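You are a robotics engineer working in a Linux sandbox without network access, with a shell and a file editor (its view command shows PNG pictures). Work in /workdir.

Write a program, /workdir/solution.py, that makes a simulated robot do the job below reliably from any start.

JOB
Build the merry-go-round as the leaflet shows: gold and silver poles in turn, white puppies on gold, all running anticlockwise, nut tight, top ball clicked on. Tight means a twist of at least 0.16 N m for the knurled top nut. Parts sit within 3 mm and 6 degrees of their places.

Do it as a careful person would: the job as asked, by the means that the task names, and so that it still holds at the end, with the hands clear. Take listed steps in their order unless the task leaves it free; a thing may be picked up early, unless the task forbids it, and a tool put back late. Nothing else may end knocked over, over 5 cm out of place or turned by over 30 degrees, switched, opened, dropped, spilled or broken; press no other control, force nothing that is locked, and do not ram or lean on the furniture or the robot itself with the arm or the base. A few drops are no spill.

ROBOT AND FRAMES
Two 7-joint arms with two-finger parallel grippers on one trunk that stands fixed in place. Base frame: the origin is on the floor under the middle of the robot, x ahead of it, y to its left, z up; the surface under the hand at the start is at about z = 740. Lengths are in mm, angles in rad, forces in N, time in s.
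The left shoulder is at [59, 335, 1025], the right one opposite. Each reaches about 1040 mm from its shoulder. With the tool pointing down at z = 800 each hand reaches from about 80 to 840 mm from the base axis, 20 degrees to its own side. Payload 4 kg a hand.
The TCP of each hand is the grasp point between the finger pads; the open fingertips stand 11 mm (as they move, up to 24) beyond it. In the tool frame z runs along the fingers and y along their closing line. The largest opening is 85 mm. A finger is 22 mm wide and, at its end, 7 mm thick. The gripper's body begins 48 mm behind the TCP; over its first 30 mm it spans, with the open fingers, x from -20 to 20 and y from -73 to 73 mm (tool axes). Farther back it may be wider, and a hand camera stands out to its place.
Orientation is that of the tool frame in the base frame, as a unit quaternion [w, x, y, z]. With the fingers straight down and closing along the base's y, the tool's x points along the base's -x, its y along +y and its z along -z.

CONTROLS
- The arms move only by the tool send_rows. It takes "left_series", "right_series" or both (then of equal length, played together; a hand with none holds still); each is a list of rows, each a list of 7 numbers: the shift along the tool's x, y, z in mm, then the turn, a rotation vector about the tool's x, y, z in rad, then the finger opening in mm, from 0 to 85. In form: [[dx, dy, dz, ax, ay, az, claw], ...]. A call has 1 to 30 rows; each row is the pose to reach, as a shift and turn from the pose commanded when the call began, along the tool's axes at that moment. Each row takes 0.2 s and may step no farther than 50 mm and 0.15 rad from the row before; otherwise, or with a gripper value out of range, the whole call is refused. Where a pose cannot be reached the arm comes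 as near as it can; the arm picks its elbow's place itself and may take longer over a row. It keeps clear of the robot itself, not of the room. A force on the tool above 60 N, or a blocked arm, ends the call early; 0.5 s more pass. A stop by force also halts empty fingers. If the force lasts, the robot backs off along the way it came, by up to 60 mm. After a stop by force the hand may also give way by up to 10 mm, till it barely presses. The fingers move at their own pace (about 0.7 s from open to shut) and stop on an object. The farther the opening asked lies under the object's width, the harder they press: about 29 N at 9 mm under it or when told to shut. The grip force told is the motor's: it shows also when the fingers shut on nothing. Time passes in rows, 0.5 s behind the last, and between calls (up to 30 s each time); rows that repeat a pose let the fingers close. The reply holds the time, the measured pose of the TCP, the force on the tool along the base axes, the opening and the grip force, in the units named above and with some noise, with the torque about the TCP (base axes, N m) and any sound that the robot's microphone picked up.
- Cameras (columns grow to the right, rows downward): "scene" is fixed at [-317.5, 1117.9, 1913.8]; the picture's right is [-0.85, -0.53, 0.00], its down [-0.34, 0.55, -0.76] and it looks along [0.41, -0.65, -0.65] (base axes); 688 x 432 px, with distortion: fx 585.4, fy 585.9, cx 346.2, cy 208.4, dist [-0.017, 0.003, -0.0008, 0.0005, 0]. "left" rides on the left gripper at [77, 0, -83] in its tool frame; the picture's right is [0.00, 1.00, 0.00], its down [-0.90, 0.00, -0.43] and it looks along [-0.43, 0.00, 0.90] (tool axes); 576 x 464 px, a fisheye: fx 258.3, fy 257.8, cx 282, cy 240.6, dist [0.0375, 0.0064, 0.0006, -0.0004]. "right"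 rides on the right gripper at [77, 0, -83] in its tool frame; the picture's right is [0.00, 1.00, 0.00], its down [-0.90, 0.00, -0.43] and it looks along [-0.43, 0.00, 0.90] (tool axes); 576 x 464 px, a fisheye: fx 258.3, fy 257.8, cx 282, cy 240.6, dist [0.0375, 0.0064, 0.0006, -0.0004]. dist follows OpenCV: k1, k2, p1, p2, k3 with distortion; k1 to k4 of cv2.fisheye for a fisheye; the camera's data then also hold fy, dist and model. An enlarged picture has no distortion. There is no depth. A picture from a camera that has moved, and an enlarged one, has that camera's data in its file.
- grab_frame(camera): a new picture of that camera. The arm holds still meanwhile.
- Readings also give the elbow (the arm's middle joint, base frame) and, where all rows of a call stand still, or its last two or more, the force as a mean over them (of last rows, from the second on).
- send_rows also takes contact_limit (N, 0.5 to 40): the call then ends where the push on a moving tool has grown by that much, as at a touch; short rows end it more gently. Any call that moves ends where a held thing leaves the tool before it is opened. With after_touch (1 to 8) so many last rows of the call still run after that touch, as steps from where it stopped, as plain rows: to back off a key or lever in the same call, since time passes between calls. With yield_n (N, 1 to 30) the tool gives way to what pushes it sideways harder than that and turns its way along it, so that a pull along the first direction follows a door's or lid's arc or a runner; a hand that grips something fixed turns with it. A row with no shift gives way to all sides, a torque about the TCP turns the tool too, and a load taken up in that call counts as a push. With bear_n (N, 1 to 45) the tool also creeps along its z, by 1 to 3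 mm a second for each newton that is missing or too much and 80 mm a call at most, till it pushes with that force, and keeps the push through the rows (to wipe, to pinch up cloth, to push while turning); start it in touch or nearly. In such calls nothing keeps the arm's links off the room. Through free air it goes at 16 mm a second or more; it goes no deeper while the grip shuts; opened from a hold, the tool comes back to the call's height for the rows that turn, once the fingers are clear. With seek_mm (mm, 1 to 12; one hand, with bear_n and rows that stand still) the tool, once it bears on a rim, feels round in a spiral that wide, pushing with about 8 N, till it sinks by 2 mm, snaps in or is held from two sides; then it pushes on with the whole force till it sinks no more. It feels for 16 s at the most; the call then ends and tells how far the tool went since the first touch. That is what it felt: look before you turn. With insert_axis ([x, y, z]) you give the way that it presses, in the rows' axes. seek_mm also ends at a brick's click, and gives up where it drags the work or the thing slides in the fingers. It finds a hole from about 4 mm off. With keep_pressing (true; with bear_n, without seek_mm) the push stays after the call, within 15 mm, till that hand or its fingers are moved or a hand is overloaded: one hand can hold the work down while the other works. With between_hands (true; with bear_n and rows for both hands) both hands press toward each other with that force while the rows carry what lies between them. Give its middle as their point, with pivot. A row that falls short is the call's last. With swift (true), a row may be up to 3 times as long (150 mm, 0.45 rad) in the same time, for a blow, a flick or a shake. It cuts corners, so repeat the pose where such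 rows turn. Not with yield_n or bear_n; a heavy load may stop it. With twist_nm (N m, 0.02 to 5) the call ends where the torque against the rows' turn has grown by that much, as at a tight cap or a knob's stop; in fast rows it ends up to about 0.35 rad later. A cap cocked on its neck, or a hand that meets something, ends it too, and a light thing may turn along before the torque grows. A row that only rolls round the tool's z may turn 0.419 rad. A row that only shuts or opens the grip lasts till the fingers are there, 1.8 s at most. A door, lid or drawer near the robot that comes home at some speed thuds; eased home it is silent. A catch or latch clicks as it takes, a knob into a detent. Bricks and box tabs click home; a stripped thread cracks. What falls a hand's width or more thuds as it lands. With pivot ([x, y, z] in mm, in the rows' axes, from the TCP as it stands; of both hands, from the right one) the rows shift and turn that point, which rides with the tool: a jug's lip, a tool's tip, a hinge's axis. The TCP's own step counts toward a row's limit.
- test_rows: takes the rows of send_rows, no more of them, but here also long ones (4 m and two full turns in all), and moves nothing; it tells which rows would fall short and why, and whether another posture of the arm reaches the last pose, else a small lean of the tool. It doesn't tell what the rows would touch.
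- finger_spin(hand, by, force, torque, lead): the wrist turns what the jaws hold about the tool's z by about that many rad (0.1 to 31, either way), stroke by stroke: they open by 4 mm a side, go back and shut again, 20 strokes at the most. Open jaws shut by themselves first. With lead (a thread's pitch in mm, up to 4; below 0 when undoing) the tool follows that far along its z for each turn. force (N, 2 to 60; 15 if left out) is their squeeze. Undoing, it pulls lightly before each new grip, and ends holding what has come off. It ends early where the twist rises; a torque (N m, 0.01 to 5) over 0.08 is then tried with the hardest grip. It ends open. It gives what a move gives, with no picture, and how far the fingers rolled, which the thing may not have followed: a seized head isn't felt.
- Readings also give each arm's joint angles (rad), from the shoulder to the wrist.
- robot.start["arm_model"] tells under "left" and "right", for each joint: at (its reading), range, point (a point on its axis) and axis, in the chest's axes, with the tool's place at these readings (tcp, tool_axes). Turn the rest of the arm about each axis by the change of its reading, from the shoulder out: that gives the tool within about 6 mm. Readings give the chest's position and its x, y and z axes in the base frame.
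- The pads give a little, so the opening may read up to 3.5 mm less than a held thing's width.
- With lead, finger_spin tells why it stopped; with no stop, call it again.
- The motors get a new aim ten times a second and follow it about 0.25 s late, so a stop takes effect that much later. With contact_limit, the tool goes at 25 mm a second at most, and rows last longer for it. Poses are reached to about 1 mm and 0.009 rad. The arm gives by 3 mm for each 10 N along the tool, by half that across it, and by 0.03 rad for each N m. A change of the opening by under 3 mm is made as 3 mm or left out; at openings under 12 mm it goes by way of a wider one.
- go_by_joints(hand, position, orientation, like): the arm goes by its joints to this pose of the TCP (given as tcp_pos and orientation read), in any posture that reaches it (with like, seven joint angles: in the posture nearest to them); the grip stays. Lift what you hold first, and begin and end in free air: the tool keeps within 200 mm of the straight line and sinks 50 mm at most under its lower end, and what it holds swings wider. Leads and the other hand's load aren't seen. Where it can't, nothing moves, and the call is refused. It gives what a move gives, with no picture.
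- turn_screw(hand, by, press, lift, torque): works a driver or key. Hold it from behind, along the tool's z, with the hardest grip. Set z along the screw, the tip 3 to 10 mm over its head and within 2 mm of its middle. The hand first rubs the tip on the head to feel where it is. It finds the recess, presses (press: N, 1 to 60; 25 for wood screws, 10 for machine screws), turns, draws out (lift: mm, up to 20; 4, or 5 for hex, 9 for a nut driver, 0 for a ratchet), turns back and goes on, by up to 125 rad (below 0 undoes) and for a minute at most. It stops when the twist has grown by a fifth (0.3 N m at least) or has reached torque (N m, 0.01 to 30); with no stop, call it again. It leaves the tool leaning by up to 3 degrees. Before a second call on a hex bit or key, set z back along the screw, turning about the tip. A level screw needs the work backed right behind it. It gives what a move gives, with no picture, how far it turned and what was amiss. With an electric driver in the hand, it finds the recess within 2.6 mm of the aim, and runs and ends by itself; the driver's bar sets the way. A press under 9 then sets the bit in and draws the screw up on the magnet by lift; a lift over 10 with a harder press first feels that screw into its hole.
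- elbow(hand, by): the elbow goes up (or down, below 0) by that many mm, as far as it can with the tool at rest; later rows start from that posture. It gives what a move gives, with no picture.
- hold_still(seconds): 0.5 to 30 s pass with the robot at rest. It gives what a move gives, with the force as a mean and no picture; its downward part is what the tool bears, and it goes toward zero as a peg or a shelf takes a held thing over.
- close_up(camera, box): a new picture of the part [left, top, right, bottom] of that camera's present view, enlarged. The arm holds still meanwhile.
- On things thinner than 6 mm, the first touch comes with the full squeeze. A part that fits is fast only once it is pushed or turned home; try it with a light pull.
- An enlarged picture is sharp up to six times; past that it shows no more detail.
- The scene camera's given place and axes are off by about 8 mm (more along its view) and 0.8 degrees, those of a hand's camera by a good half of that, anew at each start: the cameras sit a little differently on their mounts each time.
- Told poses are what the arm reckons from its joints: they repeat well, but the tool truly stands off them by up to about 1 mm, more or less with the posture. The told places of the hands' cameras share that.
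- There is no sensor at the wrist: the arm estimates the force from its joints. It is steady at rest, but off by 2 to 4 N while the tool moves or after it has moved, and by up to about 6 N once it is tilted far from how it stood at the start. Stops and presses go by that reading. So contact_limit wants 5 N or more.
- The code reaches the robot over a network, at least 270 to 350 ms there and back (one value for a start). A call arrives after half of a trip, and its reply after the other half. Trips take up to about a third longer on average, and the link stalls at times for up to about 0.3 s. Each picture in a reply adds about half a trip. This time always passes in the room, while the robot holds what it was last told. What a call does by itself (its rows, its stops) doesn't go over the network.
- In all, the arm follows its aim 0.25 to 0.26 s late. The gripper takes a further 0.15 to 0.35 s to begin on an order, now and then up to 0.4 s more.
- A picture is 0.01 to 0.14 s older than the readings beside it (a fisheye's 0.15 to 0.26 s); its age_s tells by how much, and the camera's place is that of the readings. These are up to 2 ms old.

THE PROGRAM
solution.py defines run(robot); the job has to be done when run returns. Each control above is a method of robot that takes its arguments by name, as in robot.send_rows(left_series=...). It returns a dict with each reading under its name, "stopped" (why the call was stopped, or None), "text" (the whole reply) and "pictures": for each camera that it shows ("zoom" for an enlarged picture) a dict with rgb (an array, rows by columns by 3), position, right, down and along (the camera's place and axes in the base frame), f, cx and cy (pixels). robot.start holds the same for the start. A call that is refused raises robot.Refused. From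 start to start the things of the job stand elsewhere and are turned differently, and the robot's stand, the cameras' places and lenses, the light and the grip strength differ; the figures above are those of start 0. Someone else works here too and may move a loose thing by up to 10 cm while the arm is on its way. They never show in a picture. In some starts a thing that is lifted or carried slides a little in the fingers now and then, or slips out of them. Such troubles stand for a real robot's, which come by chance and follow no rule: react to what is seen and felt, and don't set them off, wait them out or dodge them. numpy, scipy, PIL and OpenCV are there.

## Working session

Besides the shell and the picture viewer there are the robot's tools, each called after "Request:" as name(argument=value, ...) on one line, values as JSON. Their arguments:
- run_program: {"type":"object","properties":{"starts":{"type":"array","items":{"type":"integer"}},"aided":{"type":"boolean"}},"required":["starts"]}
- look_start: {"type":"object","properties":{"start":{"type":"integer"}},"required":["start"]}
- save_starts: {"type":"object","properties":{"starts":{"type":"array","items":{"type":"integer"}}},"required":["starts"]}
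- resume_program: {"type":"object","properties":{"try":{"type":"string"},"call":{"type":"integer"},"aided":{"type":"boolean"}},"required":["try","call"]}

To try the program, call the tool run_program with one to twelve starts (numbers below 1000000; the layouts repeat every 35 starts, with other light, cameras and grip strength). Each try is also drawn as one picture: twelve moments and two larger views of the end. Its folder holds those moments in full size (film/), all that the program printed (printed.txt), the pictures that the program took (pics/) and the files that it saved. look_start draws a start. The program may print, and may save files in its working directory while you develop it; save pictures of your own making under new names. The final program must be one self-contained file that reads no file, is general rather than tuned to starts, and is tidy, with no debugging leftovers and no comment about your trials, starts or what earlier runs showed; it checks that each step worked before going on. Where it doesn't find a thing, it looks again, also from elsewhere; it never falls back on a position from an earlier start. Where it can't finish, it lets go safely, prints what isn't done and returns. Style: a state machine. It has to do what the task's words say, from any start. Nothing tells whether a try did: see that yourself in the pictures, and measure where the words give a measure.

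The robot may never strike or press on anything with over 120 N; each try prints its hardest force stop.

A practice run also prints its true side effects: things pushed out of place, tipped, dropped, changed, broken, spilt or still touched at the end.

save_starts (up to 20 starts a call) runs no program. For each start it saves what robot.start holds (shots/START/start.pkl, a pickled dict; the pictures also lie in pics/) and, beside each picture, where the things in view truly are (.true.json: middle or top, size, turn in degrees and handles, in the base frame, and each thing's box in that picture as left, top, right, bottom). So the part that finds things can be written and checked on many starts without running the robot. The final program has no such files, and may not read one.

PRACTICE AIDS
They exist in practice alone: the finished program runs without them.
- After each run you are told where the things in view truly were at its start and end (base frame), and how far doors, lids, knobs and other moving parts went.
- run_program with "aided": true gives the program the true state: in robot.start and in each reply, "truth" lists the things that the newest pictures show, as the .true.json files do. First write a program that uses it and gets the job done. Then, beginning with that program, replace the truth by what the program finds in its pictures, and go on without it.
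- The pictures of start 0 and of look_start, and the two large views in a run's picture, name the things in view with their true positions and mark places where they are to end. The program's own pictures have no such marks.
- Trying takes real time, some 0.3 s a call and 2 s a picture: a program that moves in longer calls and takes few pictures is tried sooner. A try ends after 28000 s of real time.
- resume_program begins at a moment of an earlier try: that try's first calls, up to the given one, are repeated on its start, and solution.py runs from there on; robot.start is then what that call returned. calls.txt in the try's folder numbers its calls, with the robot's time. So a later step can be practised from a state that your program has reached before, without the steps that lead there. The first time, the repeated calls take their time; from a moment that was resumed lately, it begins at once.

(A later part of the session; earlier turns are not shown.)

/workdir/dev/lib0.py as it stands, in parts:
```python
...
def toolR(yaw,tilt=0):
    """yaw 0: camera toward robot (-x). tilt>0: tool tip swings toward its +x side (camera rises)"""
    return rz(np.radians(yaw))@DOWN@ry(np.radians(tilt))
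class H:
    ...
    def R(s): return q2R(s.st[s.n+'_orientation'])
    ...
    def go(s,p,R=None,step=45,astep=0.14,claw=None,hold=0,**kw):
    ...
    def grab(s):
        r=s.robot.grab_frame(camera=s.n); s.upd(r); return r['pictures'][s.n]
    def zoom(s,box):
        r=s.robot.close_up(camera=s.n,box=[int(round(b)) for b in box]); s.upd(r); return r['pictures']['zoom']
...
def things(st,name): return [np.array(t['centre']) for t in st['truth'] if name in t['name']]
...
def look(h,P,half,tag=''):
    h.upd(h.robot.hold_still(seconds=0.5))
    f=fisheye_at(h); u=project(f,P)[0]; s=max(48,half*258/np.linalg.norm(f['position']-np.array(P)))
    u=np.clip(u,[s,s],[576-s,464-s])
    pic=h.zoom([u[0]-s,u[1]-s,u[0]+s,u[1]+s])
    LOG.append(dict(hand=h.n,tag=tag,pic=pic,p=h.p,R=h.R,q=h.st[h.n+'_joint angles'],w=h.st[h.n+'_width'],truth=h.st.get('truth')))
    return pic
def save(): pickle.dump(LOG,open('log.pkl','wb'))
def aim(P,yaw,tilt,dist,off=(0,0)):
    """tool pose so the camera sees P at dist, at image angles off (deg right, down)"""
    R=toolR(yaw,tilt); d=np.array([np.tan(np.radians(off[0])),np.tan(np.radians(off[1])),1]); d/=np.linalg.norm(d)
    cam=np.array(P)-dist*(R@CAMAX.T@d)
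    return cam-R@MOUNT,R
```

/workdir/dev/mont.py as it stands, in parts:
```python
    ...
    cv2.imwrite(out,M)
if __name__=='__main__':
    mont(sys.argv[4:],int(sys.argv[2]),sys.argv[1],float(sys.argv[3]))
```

View /workdir/dev/m1.png

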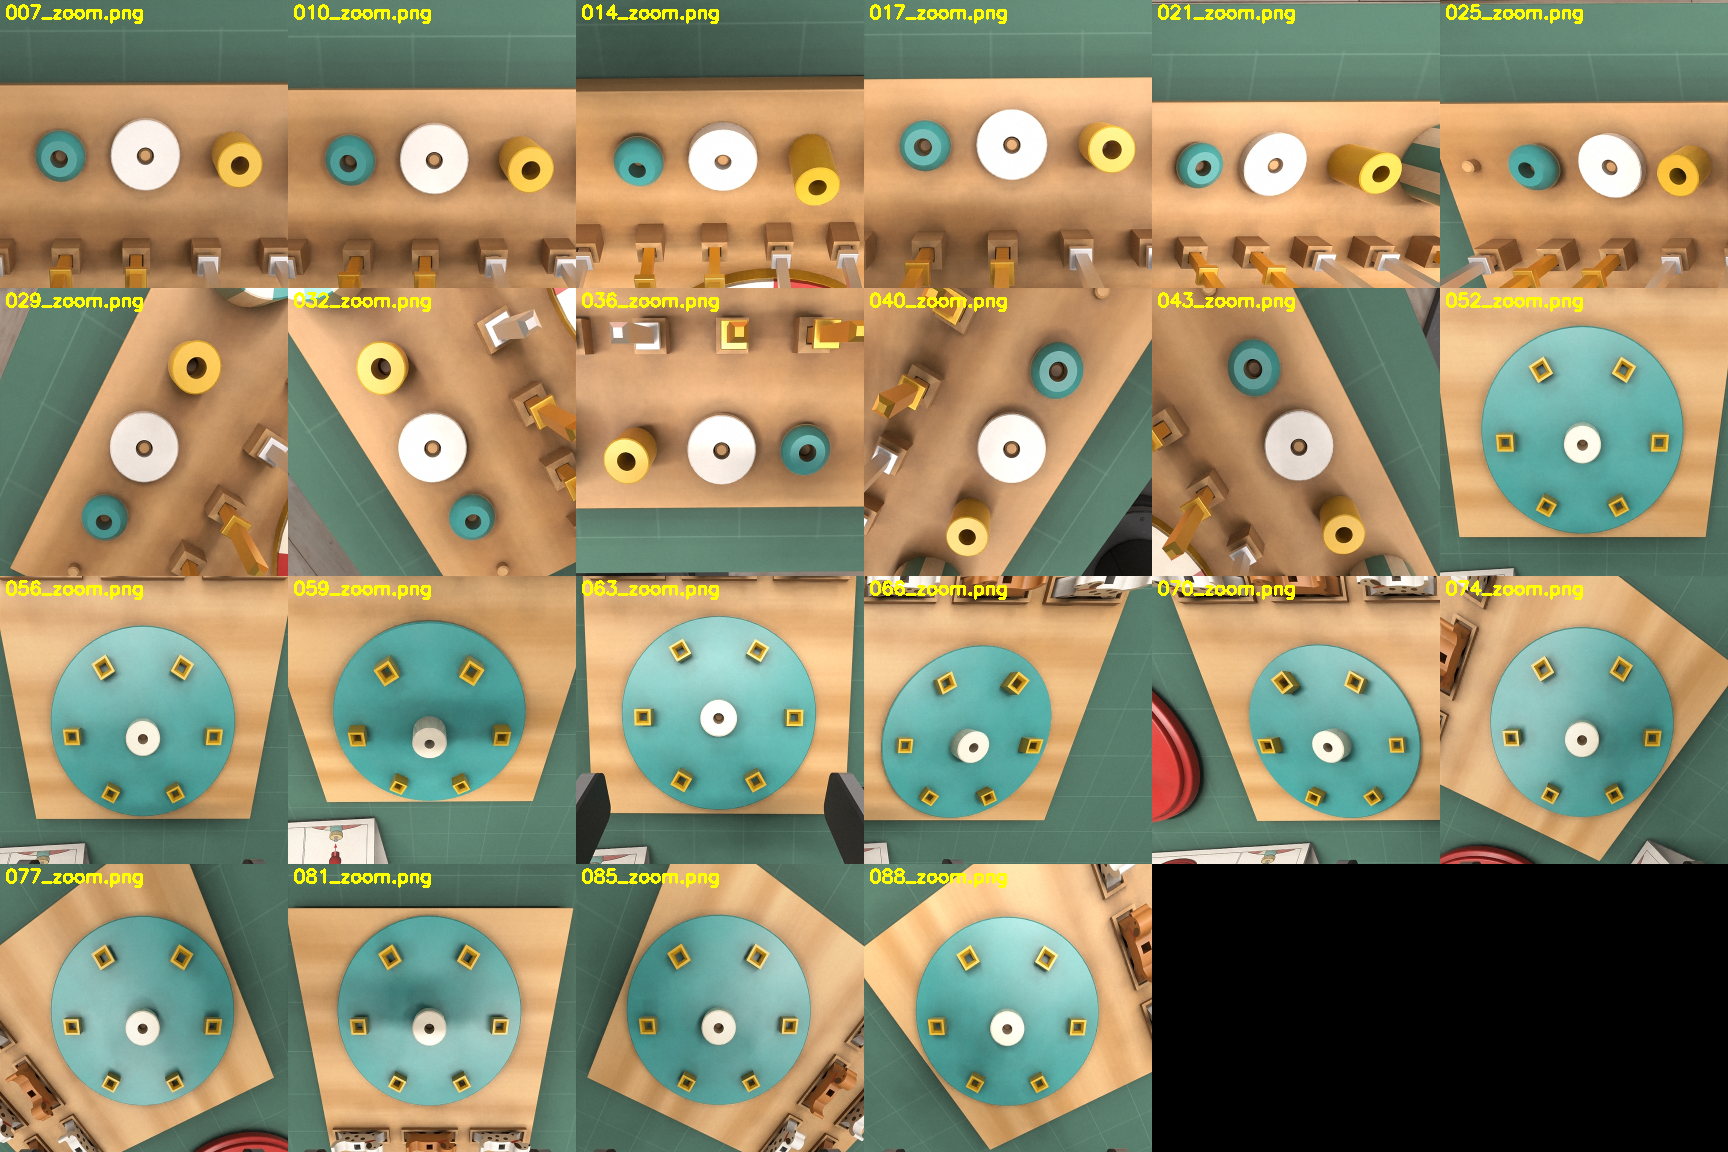

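```bash
mkdir -p /workdir/dev/src; cd /workdir/dev/src; cat > 10_geometry.py <<'E'
# ---------------------------------------------------------------- geometry

X, Y, Z = np.eye(3)


def unit(v):
    v = np.asarray(v, float)
    return v / np.maximum(np.linalg.norm(v, axis=-1, keepdims=True), 1e-9)


def turn(axis, angle):
    return Rotation.from_rotvec(np.asarray(axis, float) * angle).as_matrix()


def rotvec(R):
    return Rotation.from_matrix(R).as_rotvec()


def pose(p=(0, 0, 0), R=np.eye(3)):
    T = np.eye(4)
    T[:3, :3], T[:3, 3] = R, p
    return T


def inverse(T):
    return pose(-T[:3, :3].T @ T[:3, 3], T[:3, :3].T)


def carry(T, points):
    return np.asarray(points, float) @ T[:3, :3].T + T[:3, 3]


def shifted(T, by):
    return pose(T[:3, 3] + by, T[:3, :3])


def angle_between(a, b):
    return float(np.arccos(np.clip(unit(a) @ unit(b), -1, 1)))


def least_turn(a, b):
    """The shortest rotation that takes direction a to direction b."""
    axis = np.cross(a, b)
    if np.linalg.norm(axis) < 1e-9:
        axis = np.cross(a, X if abs(a[0]) < 0.9 else Y)
    return turn(unit(axis), angle_between(a, b))


def heading(v):
    return float(np.arctan2(v[1], v[0]))


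def wrap(angle, period=2 * np.pi):
    return (angle + period / 2) % period - period / 2


def flat(angle):
    return np.array([np.cos(angle), np.sin(angle), 0.0])


def thin_out(count, most):
    return np.unique(np.linspace(0, count - 1, min(count, most)).astype(int))


class Outline:
    """A closed polygon with its signed distance field."""
    CELL, MARGIN = 0.25, 24.0

    def __init__(self, corners):
        self.corners = np.array(corners, float)
        ahead = np.roll(self.corners, -1, axis=0)
        if (self.corners[:, 0] * ahead[:, 1] - self.corners[:, 1] * ahead[:, 0]).sum() < 0:
            self.corners = self.corners[::-1]
        self.sides = np.roll(self.corners, -1, axis=0) - self.corners
        self.normals = unit(self.sides[:, ::-1] * [1, -1])
        self.low, self.high = self.corners.min(0) - self.MARGIN, self.corners.max(0) + self.MARGIN
        width, height = np.ceil((self.high - self.low) / self.CELL).astype(int) + 1
        mask = np.zeros((height, width), np.uint8)
        cv2.fillPoly(mask, [np.round((self.corners - self.low) / self.CELL * 16).astype(np.int32)], 1, shift=4)
        outside = cv2.distanceTransform(1 - mask, cv2.DIST_L2, 5)
        inside = cv2.distanceTransform(mask, cv2.DIST_L2, 5)
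        self.field = (outside - inside + mask) * self.CELL

    def distance(self, u, v):
        cu, cv = np.clip(u, self.low[0], self.high[0]), np.clip(v, self.low[1], self.high[1])
        near = self.field[((cv - self.low[1]) / self.CELL + 0.5).astype(int),
                          ((cu - self.low[0]) / self.CELL + 0.5).astype(int)]
        return near + np.hypot(u - cu, v - cv)

    def walk(self, spacing):
        """Points along the sides, each with the number of its side."""
        counts = np.maximum(1, np.round(np.linalg.norm(self.sides, axis=1) / spacing)).astype(int)
        side = np.repeat(np.arange(len(counts)), counts)
        share = np.concatenate([(np.arange(n) + 0.5) / n for n in counts])
        return self.corners[side] + self.sides[side] * share[:, None], side


class Shape:
    """A rigid body: distance fields, edge samples and coloured surface samples.

    An edge sample is a point, its tangent and the normals of its two faces; a surface sample is a
    point and its normal.
    """

    def __init__(self, fields, edges, skin, colours):
        self.fields, self.edges, self.skin, self.colours = fields, edges, skin, colours
        points = skin[:, 0]
        self.middle = (points.min(0) + points.max(0)) / 2
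        self.radius = np.linalg.norm(points - self.middle, axis=1).max() + 2

    def __add__(self, other):
        return Shape(self.fields + other.fields, np.concatenate([self.edges, other.edges]),
                     np.concatenate([self.skin, other.skin]), np.concatenate([self.colours, other.colours]))

    def at(self, T):
        def move(samples):
            moved = samples @ T[:3, :3].T
            moved[:, 0] += T[:3, 3]
            return moved
        back = inverse(T)
        return Shape([(field, frame @ back) for field, frame in self.fields],
                     move(self.edges), move(self.skin), self.colours)

    def distance(self, points):
        return np.min([field(carry(frame, points)) for field, frame in self.fields], axis=0)

    def hides(self, points, eye):
        """Which of the points lie behind this body, seen from the eye."""
        way = unit(eye - points)
        along = ((self.middle - points) * way).sum(1)
        miss = np.linalg.norm(points + along[:, None] * way - self.middle, axis=1)
        hidden = np.zeros(len(points), bool)
        travelled = np.maximum(0.8, along - self.radius)
        end = np.minimum(along + self.radius, np.linalg.norm(eye - points, axis=1) - 30)
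        live = np.flatnonzero((miss < self.radius) & (travelled < end))
        for step in range(30):
            if not len(live):
                break
            gap = self.distance(points[live] + way[live] * travelled[live, None])
            hidden[live] = gap < -0.3
            travelled[live] += np.maximum(gap, 0.8 + 0.1 * step)
            live = live[~hidden[live] & (travelled[live] < end[live])]
        return hidden

    def contour(self, eye, most):
        """Edge points seen from the eye, the direction across each, and which ones are silhouette."""
        point, tangent, first, second = self.edges.transpose(1, 0, 2)
        sight = eye - point
        a, b = (first * sight).sum(1) > 0, (second * sight).sum(1) > 0
        crease = (first * second).sum(1) < np.cos(0.5)
        pick = np.flatnonzero((a != b) | (crease & a))
        pick = pick[thin_out(len(pick), 2 * most)]
        pick = pick[~self.hides(point[pick] + 0.3 * unit(first[pick] + second[pick]), eye)]
        pick = pick[thin_out(len(pick), most)]
        across = unit(np.cross(tangent[pick], sight[pick]))
        across *= np.where((across * (first[pick] + second[pick])).sum(1) < 0, -1, 1)[:, None]
        return point[pick], across, (a != b)[pick]

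    def face(self, eye, most):
        """Surface points well seen from the eye, with their colours."""
        point, normal = self.skin.transpose(1, 0, 2)
        pick = np.flatnonzero(((normal * unit(eye - point)).sum(1) > 0.35) & (self.colours >= 0))
        pick = np.random.default_rng(0).permutation(pick)[:2 * most]
        pick = pick[~self.hides(point[pick] + 0.3 * normal[pick], eye)][:most]
        return point[pick], self.colours[pick]


def lathe(profile, colour=-1, spacing=2.0):
    """A body turned about z from a closed profile of (radius, height) corners."""
    outline = Outline(profile)
    solid = outline.corners[:, 0].min() == 0
    mirrored = Outline([(r or -30, z) for r, z in outline.corners]) if solid else outline

    def ring(vector, angles):
        return np.c_[vector[0] * np.cos(angles), vector[0] * np.sin(angles), np.full(len(angles), vector[1])]

    def spread(radius):
        return np.linspace(0, 2 * np.pi, int(max(12, 2 * np.pi * radius / spacing)), endpoint=False)

    edges, skin = [], []
    for k, corner in enumerate(outline.corners):
        if corner[0] > 0:
            angles = spread(1.5 * corner[0])
            edges.append(np.stack([ring(corner, angles), ring((1, 0), angles + np.pi / 2),
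                                   ring(outline.normals[k - 1], angles), ring(outline.normals[k], angles)], 1))
    angles = np.linspace(0, 2 * np.pi, 72, endpoint=False)
    for point, k in zip(*outline.walk(spacing / 1.5)):
        if point[0] > 0 and outline.normals[k, 0] > 0.1:
            edges.append(np.stack([ring(point, angles), ring(unit(outline.sides[k]), angles),
                                   ring(outline.normals[k], angles - np.pi / 72),
                                   ring(outline.normals[k], angles + np.pi / 72)], 1))
    for point, k in zip(*outline.walk(spacing)):
        if point[0] > 0:
            skin.append(np.stack([ring(point, spread(point[0])), ring(outline.normals[k], spread(point[0]))], 1))
    skin = np.concatenate(skin)
    return Shape([(lambda p: mirrored.distance(np.hypot(p[:, 0], p[:, 1]), p[:, 2]), np.eye(4))],
                 np.concatenate(edges), skin, np.full(len(skin), colour))


def prism(corners, half_width, colour=-1, spacing=2.0):
    """A body drawn out along y from an outline of (x, z) corners."""
    outline = Outline(corners)

    def lift(points, y):
        points = np.atleast_2d(points)
        return np.stack(np.broadcast_arrays(points[:, 0], y, points[:, 1]), 1)

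    def samples(*columns):
        return np.stack(np.broadcast_arrays(*columns), 1)

    def field(p):
        across, along = outline.distance(p[:, 0], p[:, 2]), np.abs(p[:, 1]) - half_width
        return np.hypot(np.maximum(across, 0), np.maximum(along, 0)) + np.minimum(np.maximum(across, along), 0)

    def steps(low, high, size):
        count = max(1, round((high - low) / size))
        return low + (np.arange(count) + 0.5) * (high - low) / count

    (x0, z0), (x1, z1) = outline.corners.min(0), outline.corners.max(0)
    grid = np.stack(np.meshgrid(steps(x0, x1, spacing), steps(z0, z1, spacing)), -1).reshape(-1, 2)
    grid = grid[outline.distance(*grid.T) < 0]
    rim, side = outline.walk(spacing / 1.5)
    edges, skin = [], []
    for sign in (-1, 1):
        edges.append(samples(lift(rim, sign * half_width), lift(unit(outline.sides[side]), 0),
                             lift(outline.normals[side], 0), sign * Y))
        skin.append(samples(lift(grid, sign * half_width), sign * Y))
    for y in steps(-half_width, half_width, spacing / 1.5):
        edges.append(samples(lift(outline.corners, y), Y, lift(np.roll(outline.normals, 1, 0), 0),
                             lift(outline.normals, 0)))
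    rim, side = outline.walk(spacing)
    for y in steps(-half_width, half_width, spacing):
        skin.append(samples(lift(rim, y), lift(outline.normals[side], 0)))
    skin = np.concatenate(skin)
    return Shape([(field, np.eye(4))], np.concatenate(edges), skin, np.full(len(skin), colour))


def block(half_x, half_y, bottom, top, colour=-1, spacing=2.0):
    return prism([(-half_x, bottom), (half_x, bottom), (half_x, top), (-half_x, top)], half_y, colour, spacing)


def tube(bore, radius, bottom, top, colour=-1, spacing=2.0):
    return lathe([(bore, bottom), (radius, bottom), (radius, top), (bore, top)], colour, spacing)
E
cat > ../core0.py <<'E'
import numpy as np, cv2, pickle, time, sys
from scipy.spatial.transform import Rotation
from scipy import ndimage
exec(open('/workdir/dev/src/10_geometry.py').read())
class View:
    def __init__(s,pic,corr=np.eye(4)):
        s.pic=pic; R=np.column_stack([pic['right'],pic['down'],pic['along']]); R=Rotation.from_matrix(R).as_matrix()
        s.told=pose(pic['position'],R); s.T=s.told@corr
        s.img=cv2.GaussianBlur(pic['rgb'].astype(np.float32),(0,0),0.9)
    @property
    def eye(s): return s.T[:3,3]
    def project(s,P):
        C=(np.asarray(P,float)-s.eye)@s.T[:3,:3]; p=s.pic
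        return np.stack([p['cx']+p['f']*C[...,0]/C[...,2],p['cy']+p['f']*C[...,1]/C[...,2]],-1)
    def ray(s,u):
        p=s.pic; u=np.asarray(u,float); return unit(np.stack([(u[...,0]-p['cx'])/p['f'],(u[...,1]-p['cy'])/p['f'],np.ones(u.shape[:-1])],-1)@s.T[:3,:3].T)
    def sample(s,P,img=None):
        u=s.project(P).astype(np.float32)
        return cv2.remap(s.img if img is None else img,u[...,0],u[...,1],cv2.INTER_LINEAR,borderMode=cv2.BORDER_CONSTANT,borderValue=(np.nan,)*3)
def lines(v,shape,T,L,most=300):
    P,n,sil=shape.contour(carry(inverse(T),v.eye),most); P=carry(T,P); n=n@T[:3,:3].T
    px=np.linalg.norm(P-v.eye,axis=1).mean()/v.pic['f']
    s=np.arange(-L,L+1e-6,px/2)
    col=v.sample(P[:,None]+s[None,:,None]*n[:,None])
    g=np.nan_to_num(np.linalg.norm(np.gradient(np.sqrt(col+8),axis=1),axis=2))
    return P,n,s,g,px
def measure(v,shape,T,L):
    P,n,s,g,px=lines(v,shape,T,L*1.5)
    k=np.argmax(g*np.exp(-0.5*(s/L)**2),axis=1); k=np.clip(k,1,len(s)-2); i=np.arange(len(k))
    for _ in range(3): k=np.clip(k+(g[i,k+1]>g[i,k])*1-(g[i,k-1]>g[i,k])*1,1,len(s)-2)
    a,b,c=g[i,k-1],g[i,k],g[i,k+1]
    d=s[k]+np.clip((a-c)/(2*(a-2*b+c)-1e-9),-1,1)*(s[1]-s[0])
    w=np.minimum(b/0.15,1)*(b>0.03)
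    return P,n,d,w,px
def draw(v,items,scale=1):
    im=cv2.resize(v.pic['rgb'][...,::-1].copy(),None,fx=scale,fy=scale,interpolation=cv2.INTER_CUBIC)
    for shape,T in items:
        P,n,sil=shape.contour(carry(inverse(T),v.eye),500)
        for u in v.project(carry(T,P)): cv2.circle(im,tuple(np.round(((u+0.5)*scale-0.5)*8).astype(int).tolist()),6,(255,0,255),-1,cv2.LINE_AA,3)
    return im
def calibrate(views,shape,T,Ls=(8,5,3,2,1.5,1,1,.7,.5,.5),freez=True,verbose=True):
    corr=np.eye(4)
    for L in Ls:
        A=[];b=[];W=[];ids=[]
        for k,v in enumerate(views):
            v.T=v.told@corr
            P,n,d,w,px=measure(v,shape,T,max(L,2*0.3))
            Rc=v.T[:3,:3]
            A.append(np.c_[n*[1,1,freez],-n@Rc,-np.cross(P-v.eye,n)@Rc]); b.append(d); W.append(w); ids.append(np.full(len(d),k))
        A=np.vstack(A);b=np.concatenate(b);W=np.concatenate(W);ids=np.concatenate(ids)
        x=np.zeros(9)
        for it in range(8):
            r=b-A@x; w=W/(1+(r/(0.15+L/4*0.7**it))**2)
            x=np.linalg.solve(A.T@(A*w[:,None])+1e-6*np.eye(9),A.T@(w*b))
        T=shifted(T,x[:3]); corr=corr@pose(x[3:6],Rotation.from_rotvec(x[6:]).as_matrix())
    for v in views: v.T=v.told@corr
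    if verbose:
        print('obj',T[:3,3].round(2),'corr',corr[:3,3].round(2),np.degrees(rotvec(corr[:3,:3])).round(3),'med res',np.median(abs(r)).round(3),'mean',np.average(r,weights=w).round(3))
        for k,v in enumerate(views):
            m=ids==k; a=A[m][:,:3]; dx=np.linalg.lstsq(a[:,:2]*w[m,None],r[m]*w[m],rcond=None)[0]
            print('  ',dx.round(2),end='')
        print()
    return corr,T
E
cat > ../cal1.py <<'E'
from core0 import *
ring=tube(4.5,18,0,9)
tt=tube(4.5,86,0,5,spacing=4)+tube(4.5,15,5,27)
ims=[]
for run in ('005_start7','005_start5'):
    LOG=pickle.load(open(f'/workdir/runs/{run}/log.pkl','rb'))
    for hand,shape,name in (('right',ring,'ring'),('left',tt,'turntable')):
        E=[e for e in LOG if e['hand']==hand]
        c=[t['centre'] for t in E[0]['truth'] if name in t['name']][0]
        views=[View(e['pic']) for e in E]
        print(run,hand,c)
        corr,T=calibrate(views,shape,pose([c[0],c[1],758]))
        print('   cam-tcp offset',np.mean([v.told[:3,3]-e['p']-e['R']@[76.8,0,-82.7] for v,e in zip(views,E)],0).round(2))
        if run[-1]=='7': ims+= [draw(views[k],[(shape,T)]) for k in (1,2,4)]
cv2.imwrite('/workdir/dev/m1.png',np.vstack([np.hstack(ims[:3]),np.hstack(ims[3:])]))
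E
cd ..; time python3 cal1.py
```

```text
005_start7 right [419.0, -204.0, 762.0]
obj [ 417.73 -203.07  755.93] corr [-1.97 -1.06 -3.29] [-0.028  0.14   0.171] med res 0.137 mean -0.017
   [-0.01 -0.03]   [0.05 0.01]   [0.04 0.07]   [ 0.03 -0.01]   [0.02 0.09]   [0.01 0.04]   [-0.04  0.06]   [-0.1   0.08]   [-0.04 -0.06]   [ 0.03 -0.08]   [ 0.02 -0.15]
   cam-tcp offset [-0.52  0.58 -0.5 ]
005_start7 left [593.0, 310.0, 772.0]
obj [592.25 309.49 758.19] corr [ 0.89  0.85 -0.93] [-0.329  0.17   0.029] med res 0.116 mean -0.002
   [-0.03 -0.04]   [-0.06 -0.  ]   [-0.01 -0.1 ]   [-0.01  0.01]   [-0.01  0.05]   [-0.02  0.04]   [0.05 0.04]   [ 0.05 -0.  ]   [-0.05 -0.03]   [0.03 0.07]   [0.01 0.01]
   cam-tcp offset [-0.64 -1.03  0.54]
005_start5 right [369.0, -304.0, 762.0]
obj [ 369.35 -303.42  756.1 ] corr [-4.13 -3.26  7.48] [ 0.363 -0.101  0.079] med res 0.128 mean -0.002
   [-0.02  0.04]   [-0.04  0.04]   [-0.04 -0.  ]   [-0.02 -0.04]   [-0.05 -0.06]   [-0.03 -0.11]   [0.04 0.04]   [ 0.02 -0.02]   [-0.02  0.04]   [ 0.02 -0.07]   [0.09 0.08]
   cam-tcp offset [ 0.49  1.07 -0.79]
005_start5 left [543.0, 210.0, 772.0]
obj [541.49 210.31 758.82] corr [-2.68 -0.27 -2.62] [ 0.315 -0.2   -0.279] med res 0.133 mean 0.007
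   [-0.04  0.01]   [0.04 0.08]   [ 0.01 -0.08]   [0.02 0.05]   [ 0.02 -0.01]   [-0.02  0.04]   [-0.1   0.05]   [ 0.03 -0.02]   [-0.03 -0.09]   [-0.03  0.04]   [-0.02 -0.12]
   cam-tcp offset [-2.03  0.27  0.72]
real	0m2.225s
user	0m1.937s
sys	0m0.296s
```

View /workdir/dev/m1.png

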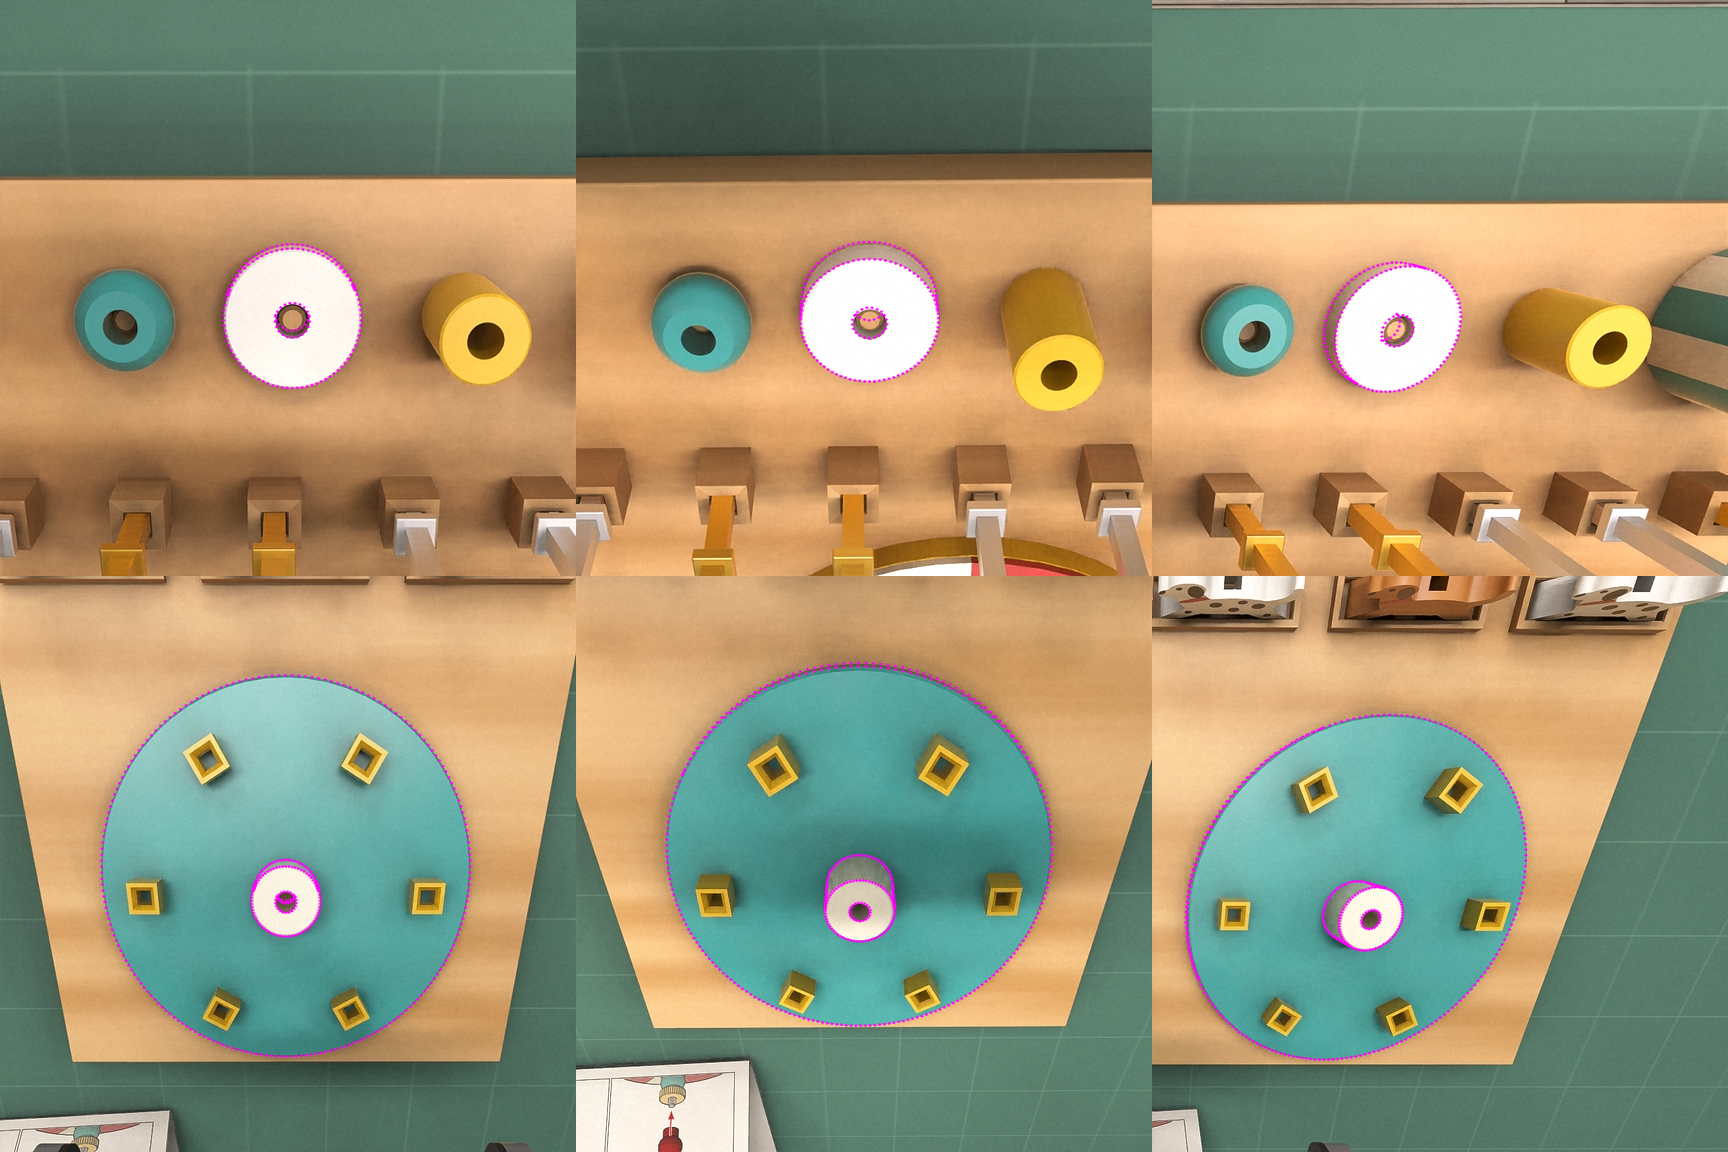

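```bash
cd /workdir; cat > solution.py <<'E'
import sys; sys.path.insert(0,'/workdir/dev')
from lib0 import *
def run(robot):
    st=dict(robot.start); R=H(robot,'right',st); L=H(robot,'left',st)
    R.go(R.p+[0,0,1080-R.p[2]]); L.go([480,420,1080])
    def shots(h,tag,P,half,views):
        for yaw,tilt,dist,off in views:
            p,Q=aim(P,yaw,tilt,dist,off)
            top=max(h.p[2],p[2],1000)
            if np.linalg.norm(h.p-p)>90 or np.linalg.norm(h.R-Q)>1: h.go([*h.p[:2],top]); h.go([*p[:2],top],Q)
            r=h.go(p,Q); look(h,P,half,tag=tag)
            if r['stopped']: print(tag,r['stopped'])
    shots(R,'spacer',[419,-162,775],25,[(0,0,200,(0,-15)),(0,-30,170,(0,5))])
    shots(R,'bead',[419,-248,766],25,[(0,0,200,(0,-15)),(0,-30,170,(0,5))])
    shots(R,'drum',[419,-102,780],40,[(0,0,220,(0,-15)),(0,-30,180,(0,5))])
    shots(R,'poles',[473,-114,805],60,[(0,-40,200,(0,0)),(0,-10,230,(0,0))])
    shots(R,'poletip',[473,-114,835],25,[(0,-45,170,(0,10))])
    shots(R,'polefoot',[473,-114,785],25,[(0,-30,190,(0,0))])
    shots(R,'canopy',[600,-172,785],110,[(0,0,300,(0,-15)),(0,-15,300,(0,0))])
    shots(R,'hub',[600,-172,795],30,[(0,0,200,(0,-15))])
    shots(R,'ball',[414,-329,752],25,[(0,0,230,(0,-15)),(0,-35,170,(0,5))])
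    R.go([420,-380,1000],toolR(0)); R.go([420,-380,1000],toolR(60))
    shots(R,'ball',[414,-329,752],25,[(60,-30,180,(0,5))])
    shots(R,'nut',[607,-322,745],25,[(40,0,200,(0,-15)),(40,-30,170,(0,5))])
    shots(R,'canopy',[600,-172,785],110,[(40,-45,280,(0,0))])
    shots(R,'hub',[600,-172,795],30,[(40,-45,230,(0,0))])
    R.go([*R.p[:2],1080]); R.go([450,-400,1080],toolR(0))
    L.go([480,350,1080],toolR(0))
    shots(L,'pup',[415,309,778],35,[(0,0,190,(0,-20)),(0,-40,170,(0,10)),(0,-30,180,(30,0))])
    shots(L,'socket',[593,372,772],20,[(0,0,170,(0,-20)),(0,-20,170,(0,0))])
    shots(L,'tthub',[593,310,775],25,[(0,0,170,(0,-20)),(0,-20,190,(0,0))])
    L.go([*L.p[:2],1080]); L.go([480,150,1080],toolR(0))
    b=things(st,'base')[0]
    shots(L,'base',[b[0],b[1],760],120,[(0,0,380,(0,-10))])
    b=things(st,'base')[0]
    shots(L,'base',[b[0],b[1],760],120,[(0,-45,330,(0,0))])
    shots(L,'rodtip',[b[0],b[1],940],20,[(0,-45,170,(0,20)),(0,0,170,(0,10))])
    shots(L,'baserim',[b[0],b[1]+85,750],25,[(0,-45,260,(0,0))])
    L.go([*L.p[:2],1080]); L.go([450,300,1080],toolR(0))
    for w in (85,40,14):
        L.go(L.p,claw=w,hold=4); L.grab(); LOG.append(dict(hand='left',tag='fingers',pic=L.zoom([102,200,462,464]),p=L.p,R=L.R,w=st['left_width']))
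    R.go([450,-50,1080],toolR(0)); R.go([480,20,1120],toolR(60,-45))
    for yaw,w in ((0,85),(-90,85),(-90,14)):
        L.go([560,260,1080],toolR(yaw),claw=w,hold=4)
        look(R,L.p+[0,0,80],150,tag='gripper'); LOG[-1]['other']=(L.p,L.R,st['left_width'])
    save()
E
```

```text
(no output)
```

Request:
run_program(starts=[7], aided=true)

```text
start 7: the program ran to its end; ended at 251 s after 179 calls; force stops 0; side effects: none; picture: runs/006_start7/film.png
truly, at the start (base frame, mm): round red base middle [596.0, 51.0, 847.0], turned -168.0 degrees; white bearing ring middle [419.0, -204.0, 762.0], turned -90.0 degrees; teal turntable middle [593.0, 310.0, 772.0], turned -90.0 degrees; gold pole middle [473.0, -95.0, 806.0], turned -90.0 degrees; white wooden puppy middle [467.0, 387.0, 777.0], turned -90.0 degrees; silver pole middle [473.0, -133.0, 806.0], turned -90.0 degrees; brown wooden puppy middle [467.0, 309.0, 777.0], turned -90.0 degrees; gold pole middle [473.0, -209.0, 806.0], turned -90.0 degrees; white wooden puppy middle [467.0, 231.0, 777.0], turned -90.0 degrees; silver pole middle [473.0, -171.0, 806.0], turned -90.0 degrees; brown wooden puppy middle [415.0, 387.0, 777.0], turned -90.0 degrees; gold pole middle [473.0, -247.0, 806.0], turned -90.0 degrees; white wooden puppy middle [415.0, 309.0, 777.0], turned -90.0 degrees; silver pole middle [473.0, -285.0, 806.0], turned -90.0 degrees; brown wooden puppy middle [415.0, 231.0, 777.0], turned -90.0 degrees; striped drum middle [419.0, -102.0, 780.0], turned -90.0 degrees
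truly, at the end (base frame, mm): round red base middle [596.0, 51.0, 847.0], turned -168.0 degrees; white bearing ring middle [419.0, -204.0, 762.0], turned -90.0 degrees; teal turntable middle [593.0, 310.0, 772.0], turned -90.0 degrees; gold pole middle [473.0, -95.0, 806.0], turned -90.0 degrees; white wooden puppy middle [467.0, 387.0, 777.0], turned -90.0 degrees; silver pole middle [473.0, -133.0, 806.0], turned -90.0 degrees; brown wooden puppy middle [467.0, 309.0, 777.0], turned -90.0 degrees; gold pole middle [473.0, -209.0, 806.0], turned -90.0 degrees; white wooden puppy middle [467.0, 231.0, 777.0], turned -90.0 degrees; silver pole middle [473.0, -171.0, 806.0], turned -90.0 degrees; brown wooden puppy middle [415.0, 387.0, 777.0], turned -90.0 degrees; gold pole middle [473.0, -247.0, 806.0], turned -90.0 degrees; white wooden puppy middle [415.0, 309.0, 777.0], turned -90.0 degrees; silver pole middle [473.0, -285.0, 806.0], turned -90.0 degrees; brown wooden puppy middle [415.0, 231.0, 777.0], turned -90.0 degrees; striped drum middle [419.0, -102.0, 780.0], turned -90.0 degrees
```

```bash
cd /workdir; cat > dev/showlog.py <<'E'
import pickle,sys,cv2,numpy as np
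def sheet(ims,cols,out,size=380):
    ims=[cv2.resize(i,None,fx=size/max(i.shape[:2]),fy=size/max(i.shape[:2]),interpolation=cv2.INTER_AREA) for i in ims]
    h=max(i.shape[0] for i in ims); w=max(i.shape[1] for i in ims); rows=(len(ims)+cols-1)//cols
    M=np.zeros((rows*h,cols*w,3),np.uint8)
    for k,i in enumerate(ims): M[k//cols*h:k//cols*h+i.shape[0],k%cols*w:k%cols*w+i.shape[1]]=i
    cv2.imwrite(out,M)
def label(im,t):
    im=np.ascontiguousarray(im); cv2.putText(im,t,(5,26),0,0.9,(0,0,0),4); cv2.putText(im,t,(5,26),0,0.9,(0,255,255),2); return im
if __name__=='__main__':
    L=pickle.load(open(sys.argv[1],'rb'))
    sheet([label(e['pic']['rgb'][...,::-1].copy(),f"{k} {e['tag']}") for k,e in enumerate(L)],7,'/workdir/dev/m1.png',285)
E
python3 dev/showlog.py runs/006_start7/log.pkl
```

```text
(no output)
```

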